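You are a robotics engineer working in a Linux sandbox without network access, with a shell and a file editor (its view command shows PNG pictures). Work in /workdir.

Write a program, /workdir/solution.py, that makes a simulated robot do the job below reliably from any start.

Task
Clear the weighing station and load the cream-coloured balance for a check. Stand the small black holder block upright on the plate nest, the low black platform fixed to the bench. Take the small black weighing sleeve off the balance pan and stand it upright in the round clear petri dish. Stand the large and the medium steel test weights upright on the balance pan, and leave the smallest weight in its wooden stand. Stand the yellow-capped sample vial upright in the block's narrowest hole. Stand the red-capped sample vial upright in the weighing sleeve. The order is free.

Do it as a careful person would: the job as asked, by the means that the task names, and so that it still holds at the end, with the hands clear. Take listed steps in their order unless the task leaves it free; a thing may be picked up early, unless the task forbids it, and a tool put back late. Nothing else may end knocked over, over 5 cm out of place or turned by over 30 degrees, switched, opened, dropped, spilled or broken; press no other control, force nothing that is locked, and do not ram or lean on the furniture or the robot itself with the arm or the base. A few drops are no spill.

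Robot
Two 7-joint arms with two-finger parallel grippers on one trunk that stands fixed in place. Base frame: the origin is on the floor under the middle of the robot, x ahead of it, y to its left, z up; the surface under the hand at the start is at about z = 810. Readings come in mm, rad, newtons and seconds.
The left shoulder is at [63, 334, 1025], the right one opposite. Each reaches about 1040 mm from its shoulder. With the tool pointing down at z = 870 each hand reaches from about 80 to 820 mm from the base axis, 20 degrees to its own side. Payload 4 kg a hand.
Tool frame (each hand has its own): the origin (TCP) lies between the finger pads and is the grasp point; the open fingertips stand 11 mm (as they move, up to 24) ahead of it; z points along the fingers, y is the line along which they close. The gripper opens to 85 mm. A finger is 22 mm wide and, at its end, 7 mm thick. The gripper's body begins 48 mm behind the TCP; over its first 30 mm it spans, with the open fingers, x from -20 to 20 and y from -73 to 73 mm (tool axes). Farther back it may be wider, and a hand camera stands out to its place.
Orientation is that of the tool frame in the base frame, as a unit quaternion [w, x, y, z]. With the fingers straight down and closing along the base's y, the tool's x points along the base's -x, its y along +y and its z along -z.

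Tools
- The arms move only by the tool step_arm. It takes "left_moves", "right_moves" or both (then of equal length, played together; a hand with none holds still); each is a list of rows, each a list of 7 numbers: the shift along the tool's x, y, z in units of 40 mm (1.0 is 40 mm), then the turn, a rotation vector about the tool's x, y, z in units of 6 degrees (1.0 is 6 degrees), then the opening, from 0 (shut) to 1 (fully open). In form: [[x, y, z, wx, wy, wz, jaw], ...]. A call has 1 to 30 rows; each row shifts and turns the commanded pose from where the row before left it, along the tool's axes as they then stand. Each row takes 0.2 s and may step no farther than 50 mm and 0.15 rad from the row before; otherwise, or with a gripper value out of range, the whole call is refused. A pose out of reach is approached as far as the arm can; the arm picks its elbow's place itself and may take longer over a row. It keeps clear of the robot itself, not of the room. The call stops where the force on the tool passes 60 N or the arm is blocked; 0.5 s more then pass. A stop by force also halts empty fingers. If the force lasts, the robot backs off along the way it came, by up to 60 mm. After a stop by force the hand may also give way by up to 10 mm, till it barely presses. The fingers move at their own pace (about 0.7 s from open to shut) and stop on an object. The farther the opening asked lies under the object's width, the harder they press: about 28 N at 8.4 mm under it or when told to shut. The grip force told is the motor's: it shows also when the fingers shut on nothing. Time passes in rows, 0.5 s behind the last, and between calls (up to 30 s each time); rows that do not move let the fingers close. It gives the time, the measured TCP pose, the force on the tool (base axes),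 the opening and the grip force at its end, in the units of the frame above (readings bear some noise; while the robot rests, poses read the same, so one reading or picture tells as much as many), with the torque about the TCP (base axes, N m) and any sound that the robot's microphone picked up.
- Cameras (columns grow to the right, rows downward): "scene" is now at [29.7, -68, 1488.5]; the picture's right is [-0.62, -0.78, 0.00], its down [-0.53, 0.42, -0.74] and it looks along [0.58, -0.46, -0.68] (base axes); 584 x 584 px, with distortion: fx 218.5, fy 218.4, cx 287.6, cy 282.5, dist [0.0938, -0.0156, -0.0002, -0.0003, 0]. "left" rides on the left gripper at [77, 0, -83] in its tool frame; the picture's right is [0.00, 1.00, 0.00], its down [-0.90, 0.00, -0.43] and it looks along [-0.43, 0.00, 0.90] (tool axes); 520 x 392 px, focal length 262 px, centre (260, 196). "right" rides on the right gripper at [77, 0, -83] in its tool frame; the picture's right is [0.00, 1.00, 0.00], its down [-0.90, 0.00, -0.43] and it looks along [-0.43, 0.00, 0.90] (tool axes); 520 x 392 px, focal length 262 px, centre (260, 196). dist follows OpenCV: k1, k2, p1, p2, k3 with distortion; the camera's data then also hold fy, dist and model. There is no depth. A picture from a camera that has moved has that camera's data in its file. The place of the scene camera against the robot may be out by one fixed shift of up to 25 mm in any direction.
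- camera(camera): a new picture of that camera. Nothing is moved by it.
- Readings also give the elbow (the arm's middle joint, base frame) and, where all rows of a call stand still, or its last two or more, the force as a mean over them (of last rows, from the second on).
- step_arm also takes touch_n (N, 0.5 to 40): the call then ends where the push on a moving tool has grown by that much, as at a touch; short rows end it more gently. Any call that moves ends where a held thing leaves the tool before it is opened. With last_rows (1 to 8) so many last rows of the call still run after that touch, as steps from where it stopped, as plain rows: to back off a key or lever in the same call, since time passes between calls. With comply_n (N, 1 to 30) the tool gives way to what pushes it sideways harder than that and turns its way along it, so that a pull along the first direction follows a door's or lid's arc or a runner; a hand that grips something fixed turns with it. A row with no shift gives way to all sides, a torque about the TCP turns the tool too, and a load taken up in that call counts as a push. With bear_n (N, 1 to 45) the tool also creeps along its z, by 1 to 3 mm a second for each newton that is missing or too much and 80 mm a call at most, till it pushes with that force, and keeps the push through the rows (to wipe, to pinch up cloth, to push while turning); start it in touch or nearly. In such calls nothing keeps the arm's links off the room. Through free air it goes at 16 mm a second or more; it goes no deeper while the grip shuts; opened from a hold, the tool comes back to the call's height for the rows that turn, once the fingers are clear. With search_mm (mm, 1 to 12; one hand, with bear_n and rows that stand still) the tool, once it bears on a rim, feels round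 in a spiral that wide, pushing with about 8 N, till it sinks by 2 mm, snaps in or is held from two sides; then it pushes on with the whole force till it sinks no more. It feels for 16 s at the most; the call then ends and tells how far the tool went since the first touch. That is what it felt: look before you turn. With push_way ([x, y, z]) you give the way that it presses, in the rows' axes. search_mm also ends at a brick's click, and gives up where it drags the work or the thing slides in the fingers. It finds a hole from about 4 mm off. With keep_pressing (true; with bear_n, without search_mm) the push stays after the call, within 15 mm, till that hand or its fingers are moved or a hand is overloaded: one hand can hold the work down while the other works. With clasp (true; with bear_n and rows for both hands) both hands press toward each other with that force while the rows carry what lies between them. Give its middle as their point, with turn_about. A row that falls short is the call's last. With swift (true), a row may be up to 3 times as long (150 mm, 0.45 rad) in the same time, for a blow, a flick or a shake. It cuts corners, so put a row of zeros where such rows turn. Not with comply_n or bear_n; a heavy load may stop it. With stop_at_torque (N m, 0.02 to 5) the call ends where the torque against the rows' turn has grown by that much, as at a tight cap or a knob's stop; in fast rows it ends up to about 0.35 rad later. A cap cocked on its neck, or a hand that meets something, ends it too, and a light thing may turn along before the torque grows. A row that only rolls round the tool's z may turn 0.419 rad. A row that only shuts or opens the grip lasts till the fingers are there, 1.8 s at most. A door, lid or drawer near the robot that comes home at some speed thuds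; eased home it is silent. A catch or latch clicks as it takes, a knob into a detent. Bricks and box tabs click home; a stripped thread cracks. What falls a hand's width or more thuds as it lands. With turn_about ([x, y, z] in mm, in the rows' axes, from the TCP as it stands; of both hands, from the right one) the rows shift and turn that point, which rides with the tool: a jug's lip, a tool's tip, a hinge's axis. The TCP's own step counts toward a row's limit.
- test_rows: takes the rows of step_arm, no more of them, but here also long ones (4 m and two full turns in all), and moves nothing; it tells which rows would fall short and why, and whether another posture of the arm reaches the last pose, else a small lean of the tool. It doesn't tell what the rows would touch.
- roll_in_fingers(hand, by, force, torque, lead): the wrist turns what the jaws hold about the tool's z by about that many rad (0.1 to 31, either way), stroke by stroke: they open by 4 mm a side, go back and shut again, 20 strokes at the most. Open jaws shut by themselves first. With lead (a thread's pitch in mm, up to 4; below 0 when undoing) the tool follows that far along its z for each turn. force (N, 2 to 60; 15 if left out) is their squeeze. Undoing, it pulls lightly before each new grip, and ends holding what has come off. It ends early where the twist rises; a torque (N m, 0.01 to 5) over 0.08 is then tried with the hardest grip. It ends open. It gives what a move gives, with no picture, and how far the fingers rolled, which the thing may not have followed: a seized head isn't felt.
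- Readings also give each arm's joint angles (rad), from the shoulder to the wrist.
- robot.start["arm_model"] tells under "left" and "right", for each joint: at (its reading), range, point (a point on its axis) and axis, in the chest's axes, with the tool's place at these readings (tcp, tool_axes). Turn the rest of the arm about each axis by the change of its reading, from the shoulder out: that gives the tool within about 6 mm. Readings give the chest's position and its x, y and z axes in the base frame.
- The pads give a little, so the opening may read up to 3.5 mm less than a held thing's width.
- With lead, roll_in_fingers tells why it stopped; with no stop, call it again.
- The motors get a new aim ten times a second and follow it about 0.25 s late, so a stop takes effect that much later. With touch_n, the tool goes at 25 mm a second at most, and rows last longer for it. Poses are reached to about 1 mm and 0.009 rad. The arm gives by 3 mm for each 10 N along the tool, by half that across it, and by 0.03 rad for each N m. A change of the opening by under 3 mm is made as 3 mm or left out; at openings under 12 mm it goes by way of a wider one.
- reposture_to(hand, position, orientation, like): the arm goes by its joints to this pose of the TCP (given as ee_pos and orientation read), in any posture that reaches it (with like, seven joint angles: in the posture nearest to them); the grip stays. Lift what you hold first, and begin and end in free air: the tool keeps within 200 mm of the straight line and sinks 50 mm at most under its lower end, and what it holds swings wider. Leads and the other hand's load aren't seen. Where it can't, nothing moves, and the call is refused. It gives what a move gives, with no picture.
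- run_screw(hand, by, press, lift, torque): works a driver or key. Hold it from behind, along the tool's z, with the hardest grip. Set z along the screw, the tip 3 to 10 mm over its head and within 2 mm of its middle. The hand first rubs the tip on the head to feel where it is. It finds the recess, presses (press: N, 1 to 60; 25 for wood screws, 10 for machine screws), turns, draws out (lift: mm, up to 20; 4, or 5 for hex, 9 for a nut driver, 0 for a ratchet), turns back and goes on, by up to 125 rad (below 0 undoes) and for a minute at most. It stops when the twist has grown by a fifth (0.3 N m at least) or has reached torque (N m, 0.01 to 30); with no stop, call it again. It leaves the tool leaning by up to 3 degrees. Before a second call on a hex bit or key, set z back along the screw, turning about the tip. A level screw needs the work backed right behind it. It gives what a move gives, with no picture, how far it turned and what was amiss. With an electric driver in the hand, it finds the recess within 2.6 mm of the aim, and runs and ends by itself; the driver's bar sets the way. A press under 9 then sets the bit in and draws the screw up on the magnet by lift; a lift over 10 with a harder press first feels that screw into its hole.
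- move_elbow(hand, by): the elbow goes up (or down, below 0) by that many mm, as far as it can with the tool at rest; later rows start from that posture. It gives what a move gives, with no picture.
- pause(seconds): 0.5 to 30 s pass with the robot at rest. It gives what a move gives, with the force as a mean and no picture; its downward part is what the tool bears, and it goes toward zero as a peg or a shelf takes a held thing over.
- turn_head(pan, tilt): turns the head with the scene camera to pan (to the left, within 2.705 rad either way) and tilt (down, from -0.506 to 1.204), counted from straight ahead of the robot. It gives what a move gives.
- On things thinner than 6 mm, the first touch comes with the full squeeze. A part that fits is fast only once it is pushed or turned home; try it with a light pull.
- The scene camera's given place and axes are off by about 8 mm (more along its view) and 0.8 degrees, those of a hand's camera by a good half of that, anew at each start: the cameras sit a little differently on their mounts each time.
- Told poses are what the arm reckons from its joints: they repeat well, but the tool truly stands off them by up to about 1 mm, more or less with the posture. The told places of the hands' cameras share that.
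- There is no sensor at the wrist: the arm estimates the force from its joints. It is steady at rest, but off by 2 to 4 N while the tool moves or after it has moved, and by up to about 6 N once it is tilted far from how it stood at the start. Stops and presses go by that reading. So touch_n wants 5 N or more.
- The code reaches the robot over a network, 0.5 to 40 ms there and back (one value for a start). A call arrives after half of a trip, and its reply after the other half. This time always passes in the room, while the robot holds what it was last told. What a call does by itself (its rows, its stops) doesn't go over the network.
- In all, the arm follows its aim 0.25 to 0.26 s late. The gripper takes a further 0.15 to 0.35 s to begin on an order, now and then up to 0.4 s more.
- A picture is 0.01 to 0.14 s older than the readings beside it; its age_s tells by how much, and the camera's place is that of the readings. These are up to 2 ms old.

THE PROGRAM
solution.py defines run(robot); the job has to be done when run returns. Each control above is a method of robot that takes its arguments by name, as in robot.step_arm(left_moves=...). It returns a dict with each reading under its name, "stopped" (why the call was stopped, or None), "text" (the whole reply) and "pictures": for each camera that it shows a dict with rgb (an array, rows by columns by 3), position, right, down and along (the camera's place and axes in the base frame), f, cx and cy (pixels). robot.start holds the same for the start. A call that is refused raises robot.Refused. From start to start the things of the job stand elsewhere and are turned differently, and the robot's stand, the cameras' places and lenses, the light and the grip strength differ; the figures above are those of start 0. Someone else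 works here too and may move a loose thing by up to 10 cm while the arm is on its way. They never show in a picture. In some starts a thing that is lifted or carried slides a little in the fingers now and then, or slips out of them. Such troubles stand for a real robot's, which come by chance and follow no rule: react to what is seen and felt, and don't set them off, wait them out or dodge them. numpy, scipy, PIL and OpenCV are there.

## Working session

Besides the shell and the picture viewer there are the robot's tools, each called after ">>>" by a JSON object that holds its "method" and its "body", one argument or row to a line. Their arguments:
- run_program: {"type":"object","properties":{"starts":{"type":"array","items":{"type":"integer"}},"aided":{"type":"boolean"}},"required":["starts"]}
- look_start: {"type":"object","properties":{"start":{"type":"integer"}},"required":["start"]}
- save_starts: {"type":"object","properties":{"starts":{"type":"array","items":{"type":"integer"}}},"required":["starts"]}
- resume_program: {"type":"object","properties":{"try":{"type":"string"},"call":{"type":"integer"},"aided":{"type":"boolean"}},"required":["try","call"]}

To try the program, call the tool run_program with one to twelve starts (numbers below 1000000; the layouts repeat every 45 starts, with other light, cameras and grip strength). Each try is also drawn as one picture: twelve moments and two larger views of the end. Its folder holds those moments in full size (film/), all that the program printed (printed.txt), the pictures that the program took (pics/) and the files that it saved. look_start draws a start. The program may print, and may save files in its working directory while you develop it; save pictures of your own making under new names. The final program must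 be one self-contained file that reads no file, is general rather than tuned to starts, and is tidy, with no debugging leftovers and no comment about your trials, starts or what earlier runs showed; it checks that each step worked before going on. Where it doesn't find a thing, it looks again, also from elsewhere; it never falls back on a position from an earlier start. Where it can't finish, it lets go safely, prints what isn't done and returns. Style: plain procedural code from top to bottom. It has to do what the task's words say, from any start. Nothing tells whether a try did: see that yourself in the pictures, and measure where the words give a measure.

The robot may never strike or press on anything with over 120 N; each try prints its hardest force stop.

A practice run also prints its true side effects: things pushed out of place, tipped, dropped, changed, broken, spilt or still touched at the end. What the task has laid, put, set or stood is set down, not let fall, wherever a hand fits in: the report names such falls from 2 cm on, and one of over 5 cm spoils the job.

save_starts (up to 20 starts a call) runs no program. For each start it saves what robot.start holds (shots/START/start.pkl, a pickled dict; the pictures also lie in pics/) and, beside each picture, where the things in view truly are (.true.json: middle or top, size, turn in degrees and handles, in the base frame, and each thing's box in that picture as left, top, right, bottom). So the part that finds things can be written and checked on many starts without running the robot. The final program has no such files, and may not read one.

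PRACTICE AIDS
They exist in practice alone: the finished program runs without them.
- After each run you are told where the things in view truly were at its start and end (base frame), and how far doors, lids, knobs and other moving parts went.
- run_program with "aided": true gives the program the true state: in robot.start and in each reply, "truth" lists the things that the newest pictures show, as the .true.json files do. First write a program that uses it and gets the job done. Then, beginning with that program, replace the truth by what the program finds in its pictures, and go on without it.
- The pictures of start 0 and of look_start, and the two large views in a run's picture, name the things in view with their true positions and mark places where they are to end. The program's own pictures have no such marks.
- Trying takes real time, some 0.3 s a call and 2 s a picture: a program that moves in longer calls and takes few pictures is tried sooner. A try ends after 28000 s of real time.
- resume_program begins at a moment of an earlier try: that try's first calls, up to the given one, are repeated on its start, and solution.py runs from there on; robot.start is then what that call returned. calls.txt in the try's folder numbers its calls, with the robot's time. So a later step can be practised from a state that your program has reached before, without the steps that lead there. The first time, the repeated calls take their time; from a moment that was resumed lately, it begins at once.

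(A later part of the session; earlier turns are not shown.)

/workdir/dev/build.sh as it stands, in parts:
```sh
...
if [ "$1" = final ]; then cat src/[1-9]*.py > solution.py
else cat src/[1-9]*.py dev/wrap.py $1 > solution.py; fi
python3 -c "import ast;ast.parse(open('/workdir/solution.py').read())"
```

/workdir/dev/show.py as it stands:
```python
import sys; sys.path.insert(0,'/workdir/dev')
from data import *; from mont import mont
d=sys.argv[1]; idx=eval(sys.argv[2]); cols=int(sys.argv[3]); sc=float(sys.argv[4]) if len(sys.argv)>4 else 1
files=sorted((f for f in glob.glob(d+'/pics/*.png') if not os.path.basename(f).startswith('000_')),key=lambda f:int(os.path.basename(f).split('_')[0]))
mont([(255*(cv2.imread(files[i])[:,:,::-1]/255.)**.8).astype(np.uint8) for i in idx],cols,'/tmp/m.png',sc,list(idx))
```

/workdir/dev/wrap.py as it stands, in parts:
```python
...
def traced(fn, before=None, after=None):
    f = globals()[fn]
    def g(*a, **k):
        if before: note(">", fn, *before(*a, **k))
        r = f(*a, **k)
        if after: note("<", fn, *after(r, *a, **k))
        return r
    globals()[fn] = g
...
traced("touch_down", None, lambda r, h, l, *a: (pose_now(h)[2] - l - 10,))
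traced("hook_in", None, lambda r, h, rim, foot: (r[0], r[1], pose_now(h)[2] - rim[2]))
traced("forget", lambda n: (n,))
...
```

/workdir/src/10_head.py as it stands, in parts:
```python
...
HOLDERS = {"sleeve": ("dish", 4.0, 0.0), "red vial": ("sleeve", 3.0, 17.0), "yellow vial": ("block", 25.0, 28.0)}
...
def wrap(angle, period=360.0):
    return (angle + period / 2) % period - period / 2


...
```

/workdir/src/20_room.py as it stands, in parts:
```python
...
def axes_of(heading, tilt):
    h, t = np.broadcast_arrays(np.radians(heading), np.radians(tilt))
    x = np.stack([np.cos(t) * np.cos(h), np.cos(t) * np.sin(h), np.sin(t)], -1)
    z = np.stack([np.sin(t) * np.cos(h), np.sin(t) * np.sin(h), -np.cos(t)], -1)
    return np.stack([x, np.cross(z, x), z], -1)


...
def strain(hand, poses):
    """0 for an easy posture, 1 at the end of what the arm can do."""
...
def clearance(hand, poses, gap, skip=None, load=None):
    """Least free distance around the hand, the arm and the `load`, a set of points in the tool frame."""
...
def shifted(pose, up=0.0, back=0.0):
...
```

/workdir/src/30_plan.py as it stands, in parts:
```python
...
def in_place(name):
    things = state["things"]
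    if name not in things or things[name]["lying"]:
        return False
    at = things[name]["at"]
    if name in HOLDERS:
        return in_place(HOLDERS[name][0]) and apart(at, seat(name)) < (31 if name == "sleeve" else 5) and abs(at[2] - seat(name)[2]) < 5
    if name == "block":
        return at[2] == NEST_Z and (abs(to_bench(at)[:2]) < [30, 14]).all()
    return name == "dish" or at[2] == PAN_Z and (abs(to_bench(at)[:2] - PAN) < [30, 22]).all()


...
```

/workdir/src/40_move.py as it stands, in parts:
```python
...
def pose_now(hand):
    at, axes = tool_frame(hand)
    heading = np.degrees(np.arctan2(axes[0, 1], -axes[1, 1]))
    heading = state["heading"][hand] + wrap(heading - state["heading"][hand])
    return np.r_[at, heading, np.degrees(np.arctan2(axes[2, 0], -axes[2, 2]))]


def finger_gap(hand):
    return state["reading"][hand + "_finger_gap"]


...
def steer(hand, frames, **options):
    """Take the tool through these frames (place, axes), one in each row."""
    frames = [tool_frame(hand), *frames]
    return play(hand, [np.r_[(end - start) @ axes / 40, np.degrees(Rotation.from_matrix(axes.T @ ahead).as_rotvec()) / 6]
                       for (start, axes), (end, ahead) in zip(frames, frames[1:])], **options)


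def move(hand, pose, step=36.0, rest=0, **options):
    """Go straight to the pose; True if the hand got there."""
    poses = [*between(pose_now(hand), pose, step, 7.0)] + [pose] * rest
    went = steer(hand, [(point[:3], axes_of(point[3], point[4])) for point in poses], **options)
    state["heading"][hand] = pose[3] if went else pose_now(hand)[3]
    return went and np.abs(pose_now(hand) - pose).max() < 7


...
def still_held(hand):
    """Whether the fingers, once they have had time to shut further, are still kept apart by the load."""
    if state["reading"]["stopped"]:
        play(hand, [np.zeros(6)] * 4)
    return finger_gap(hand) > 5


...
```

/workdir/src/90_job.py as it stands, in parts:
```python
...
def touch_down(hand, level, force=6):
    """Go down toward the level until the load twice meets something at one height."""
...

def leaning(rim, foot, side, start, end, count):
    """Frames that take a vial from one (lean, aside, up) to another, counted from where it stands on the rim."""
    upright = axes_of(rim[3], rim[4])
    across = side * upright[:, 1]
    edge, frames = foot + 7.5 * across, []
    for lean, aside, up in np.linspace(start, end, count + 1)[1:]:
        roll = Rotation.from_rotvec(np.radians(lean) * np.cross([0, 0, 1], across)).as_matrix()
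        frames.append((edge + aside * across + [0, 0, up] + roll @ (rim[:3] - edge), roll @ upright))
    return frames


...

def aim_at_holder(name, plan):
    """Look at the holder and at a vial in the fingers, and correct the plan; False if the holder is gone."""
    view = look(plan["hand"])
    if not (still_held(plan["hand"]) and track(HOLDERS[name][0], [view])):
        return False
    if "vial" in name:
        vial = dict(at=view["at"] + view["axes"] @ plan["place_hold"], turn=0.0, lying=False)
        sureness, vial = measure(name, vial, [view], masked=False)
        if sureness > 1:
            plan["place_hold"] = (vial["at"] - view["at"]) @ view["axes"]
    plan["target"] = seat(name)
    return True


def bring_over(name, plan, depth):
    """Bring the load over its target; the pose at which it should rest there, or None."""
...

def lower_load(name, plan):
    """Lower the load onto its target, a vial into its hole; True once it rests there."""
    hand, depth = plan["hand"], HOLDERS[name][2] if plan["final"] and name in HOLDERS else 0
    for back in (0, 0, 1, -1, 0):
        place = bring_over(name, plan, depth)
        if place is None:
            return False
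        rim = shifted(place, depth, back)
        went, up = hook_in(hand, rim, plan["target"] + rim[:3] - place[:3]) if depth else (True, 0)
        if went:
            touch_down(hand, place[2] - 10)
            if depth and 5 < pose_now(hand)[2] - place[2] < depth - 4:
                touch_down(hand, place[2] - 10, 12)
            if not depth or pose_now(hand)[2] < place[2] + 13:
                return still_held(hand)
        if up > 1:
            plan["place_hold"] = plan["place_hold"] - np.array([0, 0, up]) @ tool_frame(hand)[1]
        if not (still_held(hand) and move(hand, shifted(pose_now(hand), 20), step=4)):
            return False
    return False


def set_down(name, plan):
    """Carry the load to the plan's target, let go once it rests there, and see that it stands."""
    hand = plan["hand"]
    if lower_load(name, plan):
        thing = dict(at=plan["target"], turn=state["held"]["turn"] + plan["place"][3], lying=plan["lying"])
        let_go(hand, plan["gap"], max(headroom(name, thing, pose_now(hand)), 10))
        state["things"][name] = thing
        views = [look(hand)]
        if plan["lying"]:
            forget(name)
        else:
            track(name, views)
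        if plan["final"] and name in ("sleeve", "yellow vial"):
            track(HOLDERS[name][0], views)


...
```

>>> {"method": "run_program", "body": {
  "starts": [14,24,29,17,0,26],
  "aided": true
}}

```text
start 14: the program ran to its end; ended at 952 s after 575 calls; force stops 0; side effects: none; picture: runs/026_start14/film.png
truly, at the start (base frame, mm): vial holder block middle [767.0, -371.0, 836.0], turned 84.0 degrees; plate nest top [396.0, -716.0, 839.0], turned 0.0 degrees; weighing sleeve top [701.0, -234.0, 871.0], turned 102.0 degrees; petri dish top [788.0, -587.0, 814.0], turned 140.0 degrees; hundred gram test weight middle [257.0, -483.0, 829.0], turned 152.0 degrees; weighing pan top [692.0, -253.0, 868.0], turned 0.0 degrees; fifty gram test weight middle [276.0, -352.0, 825.0], turned 7.0 degrees; sample vial middle [616.0, -844.0, 833.0], turned 53.0 degrees; holder block narrow hole top [752.0, -382.0, 835.0], turned 84.0 degrees; sample vial middle [353.0, -372.0, 833.0], turned 34.0 degrees; glass vial middle [387.0, -599.0, 962.0], turned 30.0 degrees; rear clamp jaw middle [387.0, -577.0, 925.0], slid to -1.1 (shut -1.0, open 3.0); front clamp jaw middle [387.0, -620.0, 925.0], slid to -1.1 (shut -1.0, open 3.0); vial clamp module middle [387.0, -592.0, 875.0], turned 0.0 degrees; air hose middle [442.0, -486.0, 838.0]; clamp sensor lead middle [426.0, -485.0, 821.0]
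truly, at the end (base frame, mm): vial holder block middle [398.0, -718.0, 865.0], turned 127.0 degrees; plate nest top [396.0, -716.0, 839.0], turned 0.0 degrees; weighing sleeve top [790.0, -584.0, 817.0], turned 51.0 degrees; petri dish top [788.0, -587.0, 814.0], turned 140.0 degrees; hundred gram test weight middle [257.0, -483.0, 829.0], turned 152.0 degrees; weighing pan top [692.0, -253.0, 868.0], turned 0.0 degrees; fifty gram test weight middle [276.0, -352.0, 825.0], turned 7.0 degrees; sample vial middle [394.0, -737.0, 887.0], turned 4.0 degrees; holder block narrow hole top [394.0, -736.0, 864.0], turned 127.0 degrees; sample vial middle [790.0, -583.0, 840.0], turned -54.0 degrees; emergency stop middle [85.0, -719.0, 899.0], slid to 0.0 (shut 0.0, open 6.0); clamp valve middle [82.0, -795.0, 862.0], turned to 0.0 degrees (shut 0.0, open 90.0); air pump switch middle [22.0, -795.0, 862.0], turned to 0.0 degrees (shut 0.0, open 90.0); sample vial middle [190.0, -915.0, 836.0], turned -12.0 degrees; glass vial middle [387.0, -599.0, 962.0], turned 30.0 degrees; sample vial middle [230.0, -915.0, 836.0], turned 19.0 degrees
truly, parts that move: rear clamp jaw slides from -1 (shut) to 3 (open) mm: -1.1 at the start, -1.1 to -1.1 on the way, -1.1 at the end; front clamp jaw slides from -1 (shut) to 3 (open) mm: -1.1 at the start, -1.1 to -1.1 on the way, -1.1 at the end; clamp valve turns from 0 (shut) to 90 (open) degrees: 0 at the start, 0 to 0 on the way, 0 at the end; air pump switch turns from 0 (shut) to 90 (open) degrees: 0 at the start, 0 to 0 on the way, 0 at the end; emergency stop slides from 0 (shut) to 6 (open) mm: 0 at the start, 0 to 0 on the way, 0 at the end; balance power key slides from 0 (shut) to 2 (open) mm: -0 at the start, -0 to -0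 on the way, -0 at the end; balance calibrate key slides from 0 (shut) to 2 (open) mm: -0 at the start, -0 to -0 on the way, -0 at the end; balance tare key slides from 0 (shut) to 2 (open) mm: -0 at the start, -0 to -0 on the way, -0 at the end
Not done: large weight is not in its place; medium weight is not in its place.
sim 952 s, cpu 55 s, 56 pictures, tries 0111991

start 24: the program ran to its end; ended at 1040 s after 654 calls; force stops 0; side effects: none; picture: runs/026_start24/film.png
truly, at the start (base frame, mm): vial holder block middle [446.0, -311.0, 836.0], turned 107.0 degrees; plate nest top [396.0, -716.0, 839.0], turned 0.0 degrees; weighing sleeve top [721.0, -246.0, 871.0], turned 108.0 degrees; petri dish top [551.0, -632.0, 814.0], turned -143.0 degrees; hundred gram test weight middle [300.0, -494.0, 829.0], turned 116.0 degrees; weighing pan top [692.0, -253.0, 868.0], turned 0.0 degrees; fifty gram test weight middle [256.0, -266.0, 825.0], turned -29.0 degrees; sample vial middle [519.0, -928.0, 833.0], turned -132.0 degrees; holder block narrow hole top [437.0, -327.0, 835.0], turned 107.0 degrees; sample vial middle [452.0, -367.0, 833.0], turned 113.0 degrees; glass vial middle [387.0, -599.0, 962.0], turned 30.0 degrees; rear clamp jaw middle [387.0, -577.0, 925.0], slid to -1.1 (shut -1.0, open 3.0); vial cap middle [464.0, -193.0, 946.0], turned -89.0 degrees; vial cap middle [444.0, -193.0, 946.0], turned -58.0 degrees; vial cap middle [484.0, -193.0, 946.0], turned -114.0 degrees; vial cap middle [404.0, -253.0, 946.0], turned 52.0 degrees
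truly, at the end (base frame, mm): vial holder block middle [401.0, -704.0, 865.0], turned 136.0 degrees; plate nest top [396.0, -716.0, 839.0], turned 0.0 degrees; weighing sleeve top [528.0, -629.0, 817.0], turned 62.0 degrees; petri dish top [551.0, -633.0, 814.0], turned -143.0 degrees; hundred gram test weight middle [300.0, -494.0, 829.0], turned 116.0 degrees; weighing pan top [692.0, -253.0, 868.0], turned 0.0 degrees; fifty gram test weight middle [256.0, -266.0, 825.0], turned -29.0 degrees; sample vial middle [400.0, -722.0, 887.0], turned -168.0 degrees; holder block narrow hole top [400.0, -722.0, 864.0], turned 136.0 degrees; sample vial middle [529.0, -629.0, 840.0], turned -178.0 degrees; emergency stop middle [85.0, -719.0, 899.0], slid to 0.0 (shut 0.0, open 6.0); clamp valve middle [82.0, -795.0, 862.0], turned to 0.0 degrees (shut 0.0, open 90.0); air pump switch middle [22.0, -795.0, 862.0], turned to 0.0 degrees (shut 0.0, open 90.0); glass vial middle [387.0, -599.0, 962.0], turned 30.0 degrees; sample vial middle [190.0, -915.0, 836.0], turned -12.0 degrees; sample vial middle [230.0, -915.0, 836.0], turned 19.0 degrees
truly, parts that move: rear clamp jaw slides from -1 (shut) to 3 (open) mm: -1.1 at the start, -1.1 to -1.1 on the way, -1.1 at the end; front clamp jaw slides from -1 (shut) to 3 (open) mm: -1.1 at the start, -1.1 to -1.1 on the way, -1.1 at the end; balance calibrate key slides from 0 (shut) to 2 (open) mm: -0 at the start, -0 to -0 on the way, -0 at the end; balance tare key slides from 0 (shut) to 2 (open) mm: -0 at the start, -0 to -0 on the way, -0 at the end; balance power key slides from 0 (shut) to 2 (open) mm: -0 at the start, -0 to -0 on the way, -0 at the end; emergency stop slides from 0 (shut) to 6 (open) mm: 0 at the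 start, 0 to 0 on the way, 0 at the end; clamp valve turns from 0 (shut) to 90 (open) degrees: 0 at the start, 0 to 0 on the way, 0 at the end; air pump switch turns from 0 (shut) to 90 (open) degrees: 0 at the start, 0 to 0 on the way, 0 at the end
Not done: large weight is not in its place; medium weight is not in its place.
sim 1040 s, cpu 55 s, 59 pictures, tries 0121991

start 29: the program ran to its end; ended at 1359 s after 814 calls; force stops 0; side effects: none; picture: runs/026_start29/film.png
truly, at the start (base frame, mm): vial holder block middle [710.0, -27.0, 836.0], turned 127.0 degrees; plate nest top [715.0, -509.0, 839.0], turned 45.0 degrees; weighing sleeve top [573.0, 10.0, 871.0], turned -126.0 degrees; petri dish top [839.0, -423.0, 814.0], turned -4.0 degrees; hundred gram test weight middle [436.0, -417.0, 829.0], turned -126.0 degrees; weighing pan top [598.0, 27.0, 868.0], turned 45.0 degrees; fifty gram test weight middle [397.0, -203.0, 825.0], turned -39.0 degrees; sample vial middle [1007.0, -309.0, 833.0], turned -35.0 degrees; holder block narrow hole top [707.0, -45.0, 835.0], turned 127.0 degrees; sample vial middle [510.0, -391.0, 833.0], turned 175.0 degrees; glass vial middle [626.0, -433.0, 962.0], turned 75.0 degrees; rear clamp jaw middle [611.0, -418.0, 925.0], slid to -1.1 (shut -1.0, open 3.0); vial cap middle [408.0, -77.0, 946.0], turned -69.0 degrees; vial cap middle [422.0, -91.0, 946.0], turned -91.0 degrees; vial cap middle [394.0, -91.0, 946.0], turned -44.0 degrees; vial cap middle [436.0, -105.0, 946.0], turned -120.0 degrees
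truly, at the end (base frame, mm): vial holder block middle [712.0, -520.0, 865.0], turned 90.0 degrees; plate nest top [715.0, -509.0, 839.0], turned 45.0 degrees; weighing sleeve top [840.0, -423.0, 817.0], turned -126.0 degrees; petri dish top [839.0, -423.0, 814.0], turned -3.0 degrees; hundred gram test weight middle [497.0, -476.0, 829.0], turned -124.0 degrees; weighing pan top [598.0, 27.0, 868.0], turned 45.0 degrees; holder block narrow hole top [699.0, -533.0, 864.0], turned 90.0 degrees; sample vial middle [839.0, -423.0, 840.0], turned -133.0 degrees; barrier belt middle [295.0, 769.0, 929.0], its own corners [[14.0, 1040.0, 905.0], [577.0, 498.0, 905.0], [577.0, 498.0, 955.0], [14.0, 1040.0, 955.0]], 8% lying open; shaker run key middle [405.0, -821.0, 876.0], slid to -0.0 (shut 0.0, open 2.0); mains switch middle [371.0, -967.0, 862.0], turned to 90.0 degrees (shut 0.0, open 90.0); shaker speed dial middle [415.0, -923.0, 862.0], turned to -60.0 degrees (shut -60.0, open 60.0); barrier belt middle [75.0, 501.0, 929.0], its own corners [[-227.0, 793.0, 905.0], [376.0, 209.0, 905.0], [376.0, 209.0, 955.0], [-227.0, 793.0, 955.0]], 8% lying open; emergency stop middle [498.0, -731.0, 899.0], slid to 0.0 (shut 0.0, open 6.0); shaker heat dial middle [462.0, -876.0, 862.0], turned to -60.0 degrees (shut -60.0, open 60.0)
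truly, parts that move: rear clamp jaw slides from -1 (shut) to 3 (open) mm: -1.1 at the start, -1.1 to -1.1 on the way, -1.1 at the end; front clamp jaw slides from -1 (shut) to 3 (open) mm: -1.1 at the start, -1.1 to -1.1 on the way, -1.1 at the end; balance power key slides from 0 (shut) to 2 (open) mm: -0 at the start, -0 to -0 on the way, -0 at the end; balance tare key slides from 0 (shut) to 2 (open) mm: -0 at the start, -0 to -0 on the way, -0 at the end; emergency stop slides from 0 (shut) to 6 (open) mm: 0 at the start, 0 to 0 on the way, 0 at the end; clamp valve turns from 0 (shut) to 90 (open) degrees: 0 at the start, 0 to 0 on the way, 0 at the end; air pump switch turns from 0 (shut) to 90 (open) degrees: 0 at the start, 0 to 0 on the way, 0 at the end; shaker run key slides from 0 (shut) to 2 (open) mm: -0 at the start, -0 to -0 on the way, -0 at the end
Not done: large weight is not in its place; medium weight is not in its place.
sim 1359 s, cpu 74 s, 94 pictures, tries 0111991

start 17: the program ran to its end; ended at 1121 s after 679 calls; force stops 0; side effects: none; picture: runs/026_start17/film.png
truly, at the start (base frame, mm): vial holder block middle [384.0, -343.0, 836.0], turned 37.0 degrees; plate nest top [346.0, -716.0, 839.0], turned 0.0 degrees; weighing sleeve top [664.0, -275.0, 871.0], turned -177.0 degrees; petri dish top [729.0, -631.0, 814.0], turned -72.0 degrees; hundred gram test weight middle [241.0, -545.0, 829.0], turned 45.0 degrees; weighing pan top [642.0, -253.0, 868.0], turned 0.0 degrees; fifty gram test weight middle [202.0, -245.0, 825.0], turned -18.0 degrees; sample vial middle [643.0, -793.0, 833.0], turned 90.0 degrees; holder block narrow hole top [366.0, -340.0, 835.0], turned 37.0 degrees; sample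 vial middle [267.0, -331.0, 833.0], turned 20.0 degrees; glass vial middle [337.0, -599.0, 962.0], turned 30.0 degrees; rear clamp jaw middle [337.0, -577.0, 925.0], slid to -1.1 (shut -1.0, open 3.0); front clamp jaw middle [337.0, -620.0, 925.0], slid to -1.1 (shut -1.0, open 3.0); vial cap middle [374.0, -193.0, 946.0], turned -53.0 degrees; vial cap middle [394.0, -193.0, 946.0], turned -58.0 degrees; vial cap middle [354.0, -193.0, 946.0], turned 165.0 degrees
truly, at the end (base frame, mm): vial holder block middle [347.0, -724.0, 865.0], turned 47.0 degrees; plate nest top [346.0, -716.0, 839.0], turned 0.0 degrees; weighing sleeve top [729.0, -628.0, 817.0], turned 156.0 degrees; petri dish top [729.0, -631.0, 814.0], turned -72.0 degrees; hundred gram test weight middle [241.0, -545.0, 829.0], turned 45.0 degrees; weighing pan top [642.0, -253.0, 868.0], turned 0.0 degrees; fifty gram test weight middle [202.0, -245.0, 825.0], turned -18.0 degrees; sample vial middle [328.0, -724.0, 887.0], turned 123.0 degrees; holder block narrow hole top [329.0, -724.0, 864.0], turned 47.0 degrees; sample vial middle [728.0, -628.0, 840.0], turned 77.0 degrees; emergency stop middle [35.0, -719.0, 899.0], slid to 0.0 (shut 0.0, open 6.0); glass vial middle [337.0, -599.0, 962.0], turned 30.0 degrees; front clamp jaw middle [337.0, -620.0, 925.0], slid to -1.1 (shut -1.0, open 3.0); clamp valve middle [32.0, -795.0, 862.0], turned to 0.0 degrees (shut 0.0, open 90.0); sample vial middle [180.0, -915.0, 836.0], turned 19.0 degrees; sample vial middle [140.0, -915.0, 836.0], turned -12.0 degrees
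truly, parts that move: rear clamp jaw slides from -1 (shut) to 3 (open) mm: -1.1 at the start, -1.1 to -1.1 on the way, -1.1 at the end; front clamp jaw slides from -1 (shut) to 3 (open) mm: -1.1 at the start, -1.1 to -1.1 on the way, -1.1 at the end; balance calibrate key slides from 0 (shut) to 2 (open) mm: -0 at the start, -0 to -0 on the way, -0 at the end; emergency stop slides from 0 (shut) to 6 (open) mm: 0 at the start, 0 to 0 on the way, 0 at the end; clamp valve turns from 0 (shut) to 90 (open) degrees: 0 at the start, 0 to 0 on the way, 0 at the end; balance tare key slides from 0 (shut) to 2 (open) mm: -0 at the start, -0 to -0 on the way, -0 at the end; balance power key slides from 0 (shut) to 2 (open) mm: -0 at the start, -0 to -0 on the way, -0 at the end
Not done: large weight is not in its place; medium weight is not in its place.
sim 1121 s, cpu 58 s, 63 pictures, tries 0121992

start 0: the program ran to its end; ended at 1023 s after 629 calls; force stops 0; side effects: none; picture: runs/026_start0/film.png
truly, at the start (base frame, mm): vial holder block middle [845.0, -528.0, 836.0], turned 140.0 degrees; plate nest top [447.0, -716.0, 839.0], turned 0.0 degrees; weighing sleeve top [742.0, -253.0, 871.0], turned 0.0 degrees; petri dish top [672.0, -815.0, 814.0], turned 111.0 degrees; hundred gram test weight middle [365.0, -231.0, 829.0], turned -79.0 degrees; weighing pan top [742.0, -253.0, 868.0], turned 0.0 degrees; fifty gram test weight middle [419.0, -327.0, 825.0], turned -111.0 degrees; sample vial middle [408.0, -771.0, 833.0], turned -64.0 degrees; holder block narrow hole top [846.0, -546.0, 835.0], turned 140.0 degrees; sample vial middle [316.0, -227.0, 833.0], turned 104.0 degrees; vial cap middle [534.0, -193.0, 946.0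], turned -114.0 degrees; vial cap middle [514.0, -193.0, 946.0], turned -89.0 degrees; vial cap middle [494.0, -193.0, 946.0], turned -58.0 degrees; vial cap middle [474.0, -193.0, 946.0], turned -53.0 degrees; vial cap middle [534.0, -213.0, 946.0], turned -136.0 degrees; glass vial middle [534.0, -193.0, 926.0], turned -114.0 degrees
truly, at the end (base frame, mm): vial holder block middle [458.0, -712.0, 865.0], turned -175.0 degrees; plate nest top [447.0, -716.0, 839.0], turned 0.0 degrees; weighing sleeve top [670.0, -813.0, 817.0], turned -38.0 degrees; petri dish top [672.0, -815.0, 814.0], turned 111.0 degrees; hundred gram test weight middle [365.0, -231.0, 829.0], turned -79.0 degrees; weighing pan top [742.0, -253.0, 868.0], turned 0.0 degrees; fifty gram test weight middle [419.0, -327.0, 825.0], turned -111.0 degrees; sample vial middle [471.0, -725.0, 887.0], turned -119.0 degrees; holder block narrow hole top [472.0, -724.0, 864.0], turned -175.0 degrees; emergency stop middle [135.0, -719.0, 899.0], slid to 0.0 (shut 0.0, open 6.0); clamp valve middle [132.0, -795.0, 862.0], turned to 0.0 degrees (shut 0.0, open 90.0); air pump switch middle [72.0, -795.0, 862.0], turned to 0.0 degrees (shut 0.0, open 90.0); sample vial middle [240.0, -915.0, 836.0], turned -12.0 degrees; shaker heat dial middle [7.0, -796.0, 862.0], turned to -60.0 degrees (shut -60.0, open 60.0); shaker run key middle [6.0, -717.0, 876.0], slid to -0.0 (shut 0.0, open 2.0); sample vial middle [280.0, -915.0, 836.0], turned 19.0 degrees
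truly, parts that move: rear clamp jaw slides from -1 (shut) to 3 (open) mm: -1.1 at the start, -1.1 to -1.1 on the way, -1.1 at the end; front clamp jaw slides from -1 (shut) to 3 (open) mm: -1.1 at the start, -1.1 to -1.1 on the way, -1.1 at the end; emergency stop slides from 0 (shut) to 6 (open) mm: 0 at the start, 0 to 0 on the way, 0 at the end; clamp valve turns from 0 (shut) to 90 (open) degrees: 0 at the start, 0 to 0 on the way, 0 at the end; air pump switch turns from 0 (shut) to 90 (open) degrees: 0 at the start, 0 to 0 on the way, 0 at the end; shaker heat dial turns from -60 (shut) to 60 (open) degrees: -60 at the start, -60 to -60 on the way, -60 at the end; shaker run key slides from 0 (shut) to 2 (open) mm: -0 at the start, -0 to -0 on the way, -0 at the end; balance calibrate key slides from 0 (shut) to 2 (open) mm: -0 at the start, -0 to -0 on the way, -0 at the end
Not done: large weight is not in its place; medium weight is not in its place.
sim 1023 s, cpu 57 s, 60 pictures, tries 0211991

start 26: the program ran to its end; ended at 1056 s after 638 calls; force stops 0; side effects: none; picture: runs/026_start26/film.png
truly, at the start (base frame, mm): vial holder block middle [684.0, -479.0, 836.0], turned -1.0 degrees; plate nest top [346.0, -716.0, 839.0], turned 0.0 degrees; weighing sleeve top [627.0, -249.0, 871.0], turned -173.0 degrees; petri dish top [703.0, -622.0, 814.0], turned 96.0 degrees; hundred gram test weight middle [234.0, -250.0, 829.0], turned 96.0 degrees; weighing pan top [642.0, -253.0, 868.0], turned 0.0 degrees; fifty gram test weight middle [341.0, -303.0, 825.0], turned 90.0 degrees; sample vial middle [683.0, -767.0, 833.0], turned -162.0 degrees; holder block narrow hole top [672.0, -465.0, 835.0], turned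 -1.0 degrees; sample vial middle [273.0, -329.0, 833.0], turned -145.0 degrees; glass vial middle [337.0, -599.0, 962.0], turned 30.0 degrees; rear clamp jaw middle [337.0, -577.0, 925.0], slid to -1.1 (shut -1.0, open 3.0); front clamp jaw middle [337.0, -620.0, 925.0], slid to -1.1 (shut -1.0, open 3.0); vial cap middle [434.0, -193.0, 946.0], turned -114.0 degrees; vial cap middle [414.0, -193.0, 946.0], turned -89.0 degrees; vial cap middle [434.0, -213.0, 946.0], turned -136.0 degrees
truly, at the end (base frame, mm): vial holder block middle [346.0, -730.0, 865.0], turned -41.0 degrees; plate nest top [346.0, -716.0, 839.0], turned 0.0 degrees; weighing sleeve top [702.0, -623.0, 817.0], turned 155.0 degrees; petri dish top [703.0, -622.0, 814.0], turned 96.0 degrees; hundred gram test weight middle [234.0, -250.0, 829.0], turned 96.0 degrees; weighing pan top [642.0, -253.0, 868.0], turned 0.0 degrees; fifty gram test weight middle [341.0, -303.0, 825.0], turned 90.0 degrees; sample vial middle [346.0, -711.0, 887.0], turned -118.0 degrees; holder block narrow hole top [346.0, -711.0, 864.0], turned -41.0 degrees; sample vial middle [701.0, -623.0, 840.0], turned 99.0 degrees; emergency stop middle [35.0, -719.0, 899.0], slid to 0.0 (shut 0.0, open 6.0); glass vial middle [337.0, -599.0, 962.0], turned 30.0 degrees; front clamp jaw middle [337.0, -620.0, 925.0], slid to -1.1 (shut -1.0, open 3.0); clamp valve middle [32.0, -795.0, 862.0], turned to 0.0 degrees (shut 0.0, open 90.0); sample vial middle [180.0, -915.0, 836.0], turned 19.0 degrees; sample vial middle [140.0, -915.0, 836.0], turned -12.0 degrees
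truly, parts that move: rear clamp jaw slides from -1 (shut) to 3 (open) mm: -1.1 at the start, -1.1 to -1.1 on the way, -1.1 at the end; front clamp jaw slides from -1 (shut) to 3 (open) mm: -1.1 at the start, -1.1 to -1.1 on the way, -1.1 at the end; emergency stop slides from 0 (shut) to 6 (open) mm: 0 at the start, 0 to 0 on the way, 0 at the end; clamp valve turns from 0 (shut) to 90 (open) degrees: 0 at the start, 0 to 0 on the way, 0 at the end; balance calibrate key slides from 0 (shut) to 2 (open) mm: -0 at the start, -0 to -0 on the way, -0 at the end; balance tare key slides from 0 (shut) to 2 (open) mm: -0 at the start, -0 to -0 on the way, -0 at the end; balance power key slides from 0 (shut) to 2 (open) mm: -0 at the start, -0 to -0 on the way, -0 at the end
Not done: block is not in its place; yellow vial is not in its place; large weight is not in its place; medium weight is not in its place.
sim 1056 s, cpu 56 s, 58 pictures, tries 0111991
```

```bash
cd /workdir; cat > dev/trials.sh <<'EOF'
#!/bin/bash
for d in /workdir/runs/$1_start*; do echo == $(basename $d); grep -E "TRIAL" $d/log.txt | sed -E 's/^## t[0-9]+ p[0-9]+ TRIAL //; s/ vial tilt//; s/\.00//g; s/ gap [0-9.]+//; s/ True n/ n/; s/ rest [-0-9.]+//' | cut -c1-200; done
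EOF
chmod +x dev/trials.sh; dev/trials.sh 026
```

```text
== 026_start0
red 22 V0 [0.0,0.0] n 1 | [-0.8,-0.6]t1 up-3.0 z-5.8
red 22 V1 [0.0,0.0] n 1 | [0.0,0.0]t0 up-5.9 z-5.6
red 22 V0 [-1.1,0.6] n 1 | [-0.8,-0.6]t0 up-4.0 z-5.5
red 22 V1 [0.2,1.3] n 1 | [0.0,0.0]t1 up-4.3 z-4.8
red 22 V0 [-1.2,-0.5] n 1 | [-0.8,-0.6]t0 up-3.4 z-5.9
red 22 V1 [-1.3,0.0] n 1 | [-0.6,0.8]t0 up-3.4 z-7.1
red 22 V0 [-1.1,-0.6] n 1 | [-0.8,-0.6]t0 up-6.3 z-5.0
red 22 V1 [-0.8,-1.0] n 1 | [0.0,0.0]t0 up-9.3 z-5.8
red 22 V0 [-0.6,1.2] n 1 | [0.8,0.6]t1 up-3.1 z-6.6
red 22 V1 [0.6,1.2] n 1 | [0.0,0.0]t0 up-8.2 z-6.9
yellow 30 V0 [0.0,0.0] n 1 | [-0.0,0.5]t0 up-3.6 z-6.6
yellow 30 V1 [0.0,0.0] n 1 | [-0.6,1.5]t0 up-6.0 z-6.4
yellow 30 V0 [1.3,-0.2] n 1 | [-0.6,0.3]t1 up-3.0 z-7.0
yellow 30 V1 [1.1,-0.6] n 1 | [-1.4,0.3]t3 up-3.3 z-5.7
yellow 30 V0 [-0.6,-1.1] n 1 | [1.5,0.7]t2 up-1.3 z-6.3
yellow 30 V1 [-1.1,0.7] n 1 | [-0.6,1.5]t1 up-5.8 z-6.3
yellow 30 V0 [-1.0,0.8] n 1 | [-0.4,1.2]t0 up-5.5 z-6.8
yellow 30 V1 [0.8,-1.0] n 1 | [-0.5,-0.0]t0 up-1.6 z-7.2
yellow 30 V0 [1.3,-0.2] n 1 | [-0.4,1.2]t1 up-2.2 z-5.8
yellow 30 V1 [-1.3,0.3] n 1 | [-0.6,0.3]t0 up-7.2 z-6.2
== 026_start14
red 22 V0 [0.0,0.0] n 1 | [0.0,0.0]t0 up-3.3 z-5.5
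red 22 V1 [0.0,0.0] n 1 | [0.0,0.0]t1 up-7.2 z-6.0
red 22 V0 [-0.0,-1.3] n 1 | [0.0,0.0]t1 up-2.5 z-5.1
red 22 V1 [1.3,-0.2] n 1 | [0.0,0.0]t0 up-6.6 z-6.0
red 22 V0 [-0.2,-1.3] n 1 | [0.0,0.0]t0 up-2.4 z-5.4
red 22 V1 [-1.2,-0.4] n 1 | [1.3,-0.6]t1 up-6.1 z-6.3
red 22 V0 [-0.6,1.1] n 1 | [0.0,0.0]t1 up-6.0 z-7.0
red 22 V1 [-1.2,0.4] n 1 | [-0.9,-0.3]t1 up-6.2 z-6.7
red 22 V0 [1.3,0.2] n 1 | [0.0,0.0]t1 up-5.7 z-7.3
red 22 V1 [0.7,-1.1] n 1 | [0.0,0.0]t0 up-6.3 z-4.7
yellow 30 V0 [0.0,0.0] n 1 | [-0.1,0.9]t2 up0.0 z-6.9
yellow 30 V1 [0.0,0.0] n 1 | [-0.0,-0.8]t1 up-2.1 z-5.9
yellow 30 V0 [-0.2,1.3] n 1 | [-1.0,-1.2]t1 up-4.1 z-6.4
yellow 30 V1 [-0.7,-1.1] n 1 | [0.0,0.8]t0 up-3.2 z-5.8
yellow 30 V0 [0.8,1.0] n 1 | [0.1,0.2]t1 up-2.0 z-5.5
yellow 30 V1 [0.9,0.9] n 1 | [-1.0,-0.2]t1 up-1.9 z-6.2
yellow 30 V0 [-1.1,-0.7] n 1 | [0.1,1.2]t2 up-2.2 z-4.8
yellow 30 V1 [0.4,-1.2] n 1 | [0.0,-0.2]t0 up-3.4 z-5.5
yellow 30 V0 [-1.1,-0.7] False n 0 | 
== 026_start17
yellow 30 V0 [0.0,0.0] n 1 | [-0.0,-0.2]t1 up-5.4 z-6.2
yellow 30 V1 [0.0,0.0] n 1 | [-0.8,-0.8]t2 up-0.5 z-5.5
yellow 30 V0 [0.0,-1.3] n 1 | [0.4,-1.2]t0 up-0.7 z-5.5
yellow 30 V1 [-1.0,-0.8] n 1 | [1.2,0.0]t0 up-5.8 z-6.4
yellow 30 V0 [-1.3,-0.2] n 1 | [-0.9,0.1]t0 up-1.8 z-4.9
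yellow 30 V1 [-0.7,1.1] n 1 | [0.5,-1.2]t1 up-4.1 z-5.7
yellow 30 V0 [-0.3,-1.3] n 1 | [0.3,-0.3]t1 up-5.8 z-6.9
yellow 30 V1 [-0.5,1.2] n 1 | [-0.9,0.1]t1 up-2.7 z-6.3
yellow 30 V0 [-0.2,1.3] n 1 | [0.2,0.0]t1 up-2.1 z-5.3
yellow 30 V1 [0.8,1.0] n 1 | [-0.9,0.1]t1 up-3.7 z-6.5
red 22 V0 [0.0,0.0] n 1 | [0.0,0.0]t0 up-4.2 z-6.0
red 22 V1 [0.0,0.0] n 1 | [0.4,-0.9]t1 up-6.4 z-7.0
red 22 V0 [-0.6,-1.2] n 1 | [-0.5,-1.3]t0 up-2.3 z-6.1
red 22 V1 [-1.2,-0.5] n 1 | [0.0,0.0]t0 up-6.3 z-6.0
red 22 V0 [1.2,0.4] n 1 | [1.3,-0.5]t1 up-4.2 z-6.1
red 22 V1 [-1.0,0.8] n 1 | [0.0,0.0]t0 up-6.8 z-7.3
red 22 V0 [-1.3,-0.2] n 1 | [-0.4,0.9]t0 up-5.7 z-5.4
red 22 V1 [0.6,-1.2] n 1 | [0.0,0.0]t0 up-2.7 z-6.6
red 22 V0 [-1.1,0.7] n 1 | [0.0,0.0]t0 up-4.6 z-6.5
red 22 V1 [-0.6,1.2] n 1 | [0.0,0.0]t0 up-8.4 z-7.0
== 026_start24
red 10 V0 [0.0,0.0] n 1 | [-0.5,0.9]t1 up-6.5 z-6.1
red 10 V1 [0.0,0.0] n 1 | [-1.4,0.3]t1 up-5.8 z-4.7
red 10 V0 [-1.2,-0.6] n 1 | [-0.5,0.9]t0 up-5.6 z-5.7
red 10 V1 [1.0,-0.9] n 1 | [-0.9,-0.5]t0 up-5.1 z-6.0
red 10 V0 [1.2,-0.5] n 1 | [-0.5,0.9]t0 up-2.3 z-5.2
red 10 V1 [0.9,-0.9] n 1 | [-0.5,0.9]t1 up-6.7 z-5.7
red 10 V0 [-1.1,0.7] False n 5 | [-2.8,0.7]t0 up0.5 z-0.2 ; [-2.8,0.7]t3 up-0.0 z-0.3 ; [-2.8,0.7]t5 up-0.8 z-0.6 ; [-4.1,1.0]t7 up-0.5 z-0.4 ; [-4.7,1.8]t12 up-0.3 z-0.6
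yellow 30 V0 [0.0,0.0] n 1 | [-1.1,0.9]t1 up-5.7 z-7.3
yellow 30 V1 [0.0,0.0] n 1 | [-0.1,-0.7]t1 up-5.8 z-6.1
yellow 30 V0 [-1.0,-0.8] n 1 | [-0.1,0.3]t0 up-3.8 z-5.5
yellow 30 V1 [-1.2,0.5] n 1 | [-1.1,-1.7]t0 up-6.2 z-6.2
yellow 30 V0 [0.4,1.2] n 1 | [-0.2,1.0]t0 up-2.5 z-9.6
yellow 30 V1 [-1.3,-0.2] n 1 | [-0.1,-0.7]t0 up-3.1 z-5.0
yellow 30 V0 [-1.0,-0.8] n 1 | [-0.2,1.0]t1 up-3.4 z-5.3
yellow 30 V1 [-1.3,-0.1] n 1 | [-0.2,-1.4]t1 up-1.9 z-6.5
yellow 30 V0 [-0.6,-1.2] n 1 | [-1.2,0.6]t1 up-1.9 z-5.1
yellow 30 V1 [-0.3,-1.3] n 1 | [-1.2,-0.4]t1 up-2.9 z-5.7
== 026_start26
yellow 30 V0 [0.0,0.0] n 1 | [0.0,-0.2]t0 up-0.5 z-5.7
yellow 30 V1 [0.0,0.0] n 1 | [-0.6,-0.3]t1 up-6.9 z-5.8
yellow 30 V0 [-0.9,-1.0] n 1 | [-0.3,-0.2]t0 up-0.8 z-6.7
yellow 30 V1 [1.0,-0.9] n 1 | [0.5,2.0]t2 up-2.0 z-5.3
yellow 30 V0 [0.3,1.3] n 1 | [-0.3,-0.2]t1 up-1.8 z-10.2
yellow 30 V1 [1.3,-0.3] n 1 | [-0.4,-1.3]t0 up-1.1 z-5.4
yellow 30 V0 [-1.2,-0.4] n 1 | [0.0,-0.2]t0 up-1.6 z-5.6
yellow 30 V1 [1.3,0.3] n 1 | [0.0,-0.2]t0 up-1.2 z-5.4
yellow 30 V0 [-0.4,1.2] n 1 | [-0.5,0.7]t0 up-2.3 z-6.1
yellow 30 V1 [-1.1,0.7] n 1 | [-0.3,-0.2]t0 up-3.1 z-6.8
red 22 V0 [0.0,0.0] n 1 | [0.0,0.0]t0 up-7.0 z-5.3
red 22 V1 [0.0,0.0] n 1 | [-0.9,-0.4]t0 up-2.5 z-5.1
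red 22 V0 [1.3,-0.3] n 1 | [0.9,0.4]t1 up-6.5 z-5.1
red 22 V1 [0.8,-1.1] n 1 | [0.4,-0.9]t0 up-4.8 z-6.1
red 22 V0 [0.5,-1.2] n 1 | [-0.9,-0.4]t0 up0.4 z-8.3
red 22 V1 [-1.1,-0.7] n 1 | [0.5,1.3]t0 up-5.8 z-5.6
red 22 V0 [-0.5,-1.2] n 1 | [0.0,0.0]t0 up-4.6 z-5.2
red 22 V1 [-1.2,0.5] n 1 | [-0.4,0.9]t0 up-2.9 z-5.9
red 22 V0 [1.0,0.8] n 1 | [-0.5,-1.3]t0 up-5.0 z-5.4
red 22 V1 [1.3,0.1] n 1 | [0.0,0.0]t0 up-6.6 z-6.9
== 026_start29
red 30 V0 [0.0,0.0] n 1 | [0.1,-1.0]t1 up-3.7 z-6.5
red 30 V1 [0.0,0.0] n 1 | [-0.1,1.0]t0 up-2.0 z-6.6
red 30 V0 [1.1,0.7] n 1 | [0.0,0.0]t0 up-4.8 z-5.3
red 30 V1 [-1.2,-0.6] n 1 | [0.0,0.0]t0 up-0.3 z-6.1
red 30 V0 [0.9,-0.9] n 1 | [0.0,0.0]t1 up-1.2 z-7.2
red 30 V1 [-0.5,1.2] n 1 | [-0.9,-1.1]t1 up-8.1 z-7.4
red 30 V0 [-1.3,-0.3] n 1 | [0.0,0.0]t1 up-4.5 z-6.7
red 30 V1 [-1.2,0.4] n 1 | [0.0,0.0]t0 up-3.4 z-6.2
red 30 V0 [-1.1,0.7] n 1 | [0.0,0.0]t0 up-2.4 z-4.3
red 30 V1 [0.7,1.1] n 1 | [-1.0,-0.1]t0 up-4.1 z-5.8
yellow 54 V0 [0.0,0.0] n 1 | [1.1,0.1]t1 up-2.0 z-6.2
yellow 54 V1 [0.0,0.0] n 1 | [-0.8,1.5]t1 up-2.6 z-5.6
yellow 54 V0 [1.3,-0.0] n 1 | [-1.8,-0.2]t3 up-2.7 z-6.3
yellow 54 V1 [-1.3,0.3] n 1 | [-0.8,1.0]t0 up-3.5 z-5.4
yellow 54 V0 [-1.0,-0.8] n 3 | [-0.9,0.2]t1 up0.3 z-0.6 ; [-0.2,-0.3]t2 up-2.0 z-0.7 ; [-0.2,-0.3]t3 up-2.7 z-10.5
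yellow 54 V1 [1.3,0.2] n 1 | [-0.3,-0.6]t1 up-4.0 z-6.6
yellow 54 V0 [-1.1,0.7] n 1 | [-0.1,0.8]t0 up-3.5 z-6.6
yellow 54 V1 [-0.9,-0.9] n 1 | [-0.0,1.6]t0 up-3.1 z-6.7
yellow 54 V0 [0.9,-0.9] n 1 | [-0.2,0.5]t0 up-2.8 z-6.0
yellow 54 V1 [-0.1,-1.3] n 1 | [-0.2,0.5]t1 up-3.8 z-6.8
```

```bash
cd /workdir; python3 - <<'EOF'
p='src/90_job.py'; s=open(p).read()
a=s.index('def leaning'); b=s.index('def aim_at_holder')
s=s[:a]+'''def leaning(rim, hold, side, start, end, count):
    """Frames that take a vial from one (lean, aside, up) to another, counted from the pose that stands it on the rim."""
    upright = axes_of(rim[3], rim[4])
    across = side * upright[:, 1]
    to_edge, frames = upright @ hold + 7.5 * across, []
    for lean, aside, up in np.linspace(start, end, count + 1)[1:]:
        roll = Rotation.from_rotvec(np.radians(lean) * np.cross([0, 0, 1], across)).as_matrix()
        frames.append((rim[:3] + to_edge - roll @ to_edge + aside * across + [0, 0, up], roll @ upright))
    return frames


def hook_in(plan, rim):
    """Dip the low edge of a leaning vial into its hole, bring it to the far wall and right it there; True if it went in."""
    hand, hold, lean, short, beyond = plan["hand"], plan["place_hold"], 17, -2.2, 1.2
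    asides = rim + np.outer([60, -60], np.r_[axes_of(rim[3], 0)[:, 1], 0, 0])
    side = 1 - 2 * np.argmin(strain(hand, asides) - np.minimum(clearance(hand, asides, finger_gap(hand)), 30) / 30)
    high = pose_now(hand)[2] - rim[2]
    steer(hand, leaning(rim, hold, side, [0, 0, high], [lean, short, high], 4))
    level = pose_now(hand)[2] - high
    steer(hand, leaning(rim, hold, side, [lean, short, high], [lean, short, -5], 25), touch_n=6)
    up = pose_now(hand)[2] - level
    if up > 1:  # the vial has slid down in the fingers
        plan["place_hold"] = hold - np.array([0, 0, up]) @ axes_of(rim[3], rim[4])
    elif still_held(hand):
        steer(hand, leaning(rim, hold, side, [lean, short, up], [lean, beyond, up - 1], 8))
        if steer(hand, leaning(rim, hold, side, [lean, beyond, up - 1], [0, beyond / 2, -6], 12), touch_n=8) and pose_now(hand)[2] < rim[2] - 3:
            return True
    steer(hand, leaning(rim, hold, side, [lean, 0, up + 3], [0, 0, up + 15], 4))
    return False


'''+s[b:]
a=s.index('def lower_load'); b=s.index('def set_down')
s=s[:a]+'''def lower_load(name, plan):
    """Lower the load onto its target, a vial into its hole; True once it rests there."""
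    hand, depth = plan["hand"], HOLDERS[name][2] if plan["final"] and name in HOLDERS else 0
    for back in (0, 0, 0, 2, -2):
        place = bring_over(name, plan, depth)
        if place is None:
            return False
        if not depth or hook_in(plan, shifted(place, depth, back)):
            touch_down(hand, place[2] - 10)
            if depth and pose_now(hand)[2] > place[2] + 5:
                touch_down(hand, place[2] - 10, 10)
            if not depth or pose_now(hand)[2] < place[2] + 11:
                return still_held(hand)
        if not (still_held(hand) and move(hand, shifted(pose_now(hand), 20), step=4)):
            return False
    return False


'''+s[b:]
open(p,'w').write(s)
p='dev/wrap.py'; s=open(p).read()
s=s.replace('''traced("hook_in", None, lambda r, h, rim, foot: (r[0], r[1], pose_now(h)[2] - rim[2]))''','''traced("hook_in", None, lambda r, p, rim: (r, pose_now(p["hand"])[2] - rim[2]))''')
open(p,'w').write(s)
p='src/30_plan.py'; s=open(p).read()
s=s.replace("< [30, 14]).all()","< [32, 16]).all()")
open(p,'w').write(s)
EOF
dev/lt 026_start14 880 960 | tail -12; python3 dev/show.py runs/023_start26 "[31,32,33,34,35,36]" 3 1
```

```text
t896 p51 < touch_down 0.72
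t897 p51 TRIAL yellow vial tilt 30.00 V0 [-1.1,-0.7] True n 1 rest 0.72 gap 13.50 | [0.1,1.2]t2 up-2.2 z-4.8
t906 p52 block v1 sure 2.28 bench [0.7,-2.3,839.0] shift [1.0,0.4] err[0.9,0.8] dturn 0.3 
t906 p52 yellow vial v1 sure 2.98 bench [-0.5,32.9,919.4] shift [0.5,-2.0] err[0.5,1.0] in hand
t920 p52 < hook_in True -3.38 -5.48
t928 p52 < touch_down -0.08
t930 p52 TRIAL yellow vial tilt 30.00 V1 [0.4,-1.2] True n 1 rest -0.08 gap 13.50 | [0.0,-0.2]t0 up-3.4 z-5.5
t938 p53 TRIAL yellow vial tilt 30.00 V0 [-1.1,-0.7] False n 0 rest 55.92 gap 0.00 | 
t938 p53 < set_down yellow vial held True 0.00
t939 p53 > search_around [-0.3,41.7,825.0] ['yellow vial']
t947 p55 < identify yellow vial True
t947 p55 block v2 sure 2.02 bench [-0.1,-1.7,839.0] shift [-0.9,0.5] err[0.0,1.3] dturn 0.2 
```

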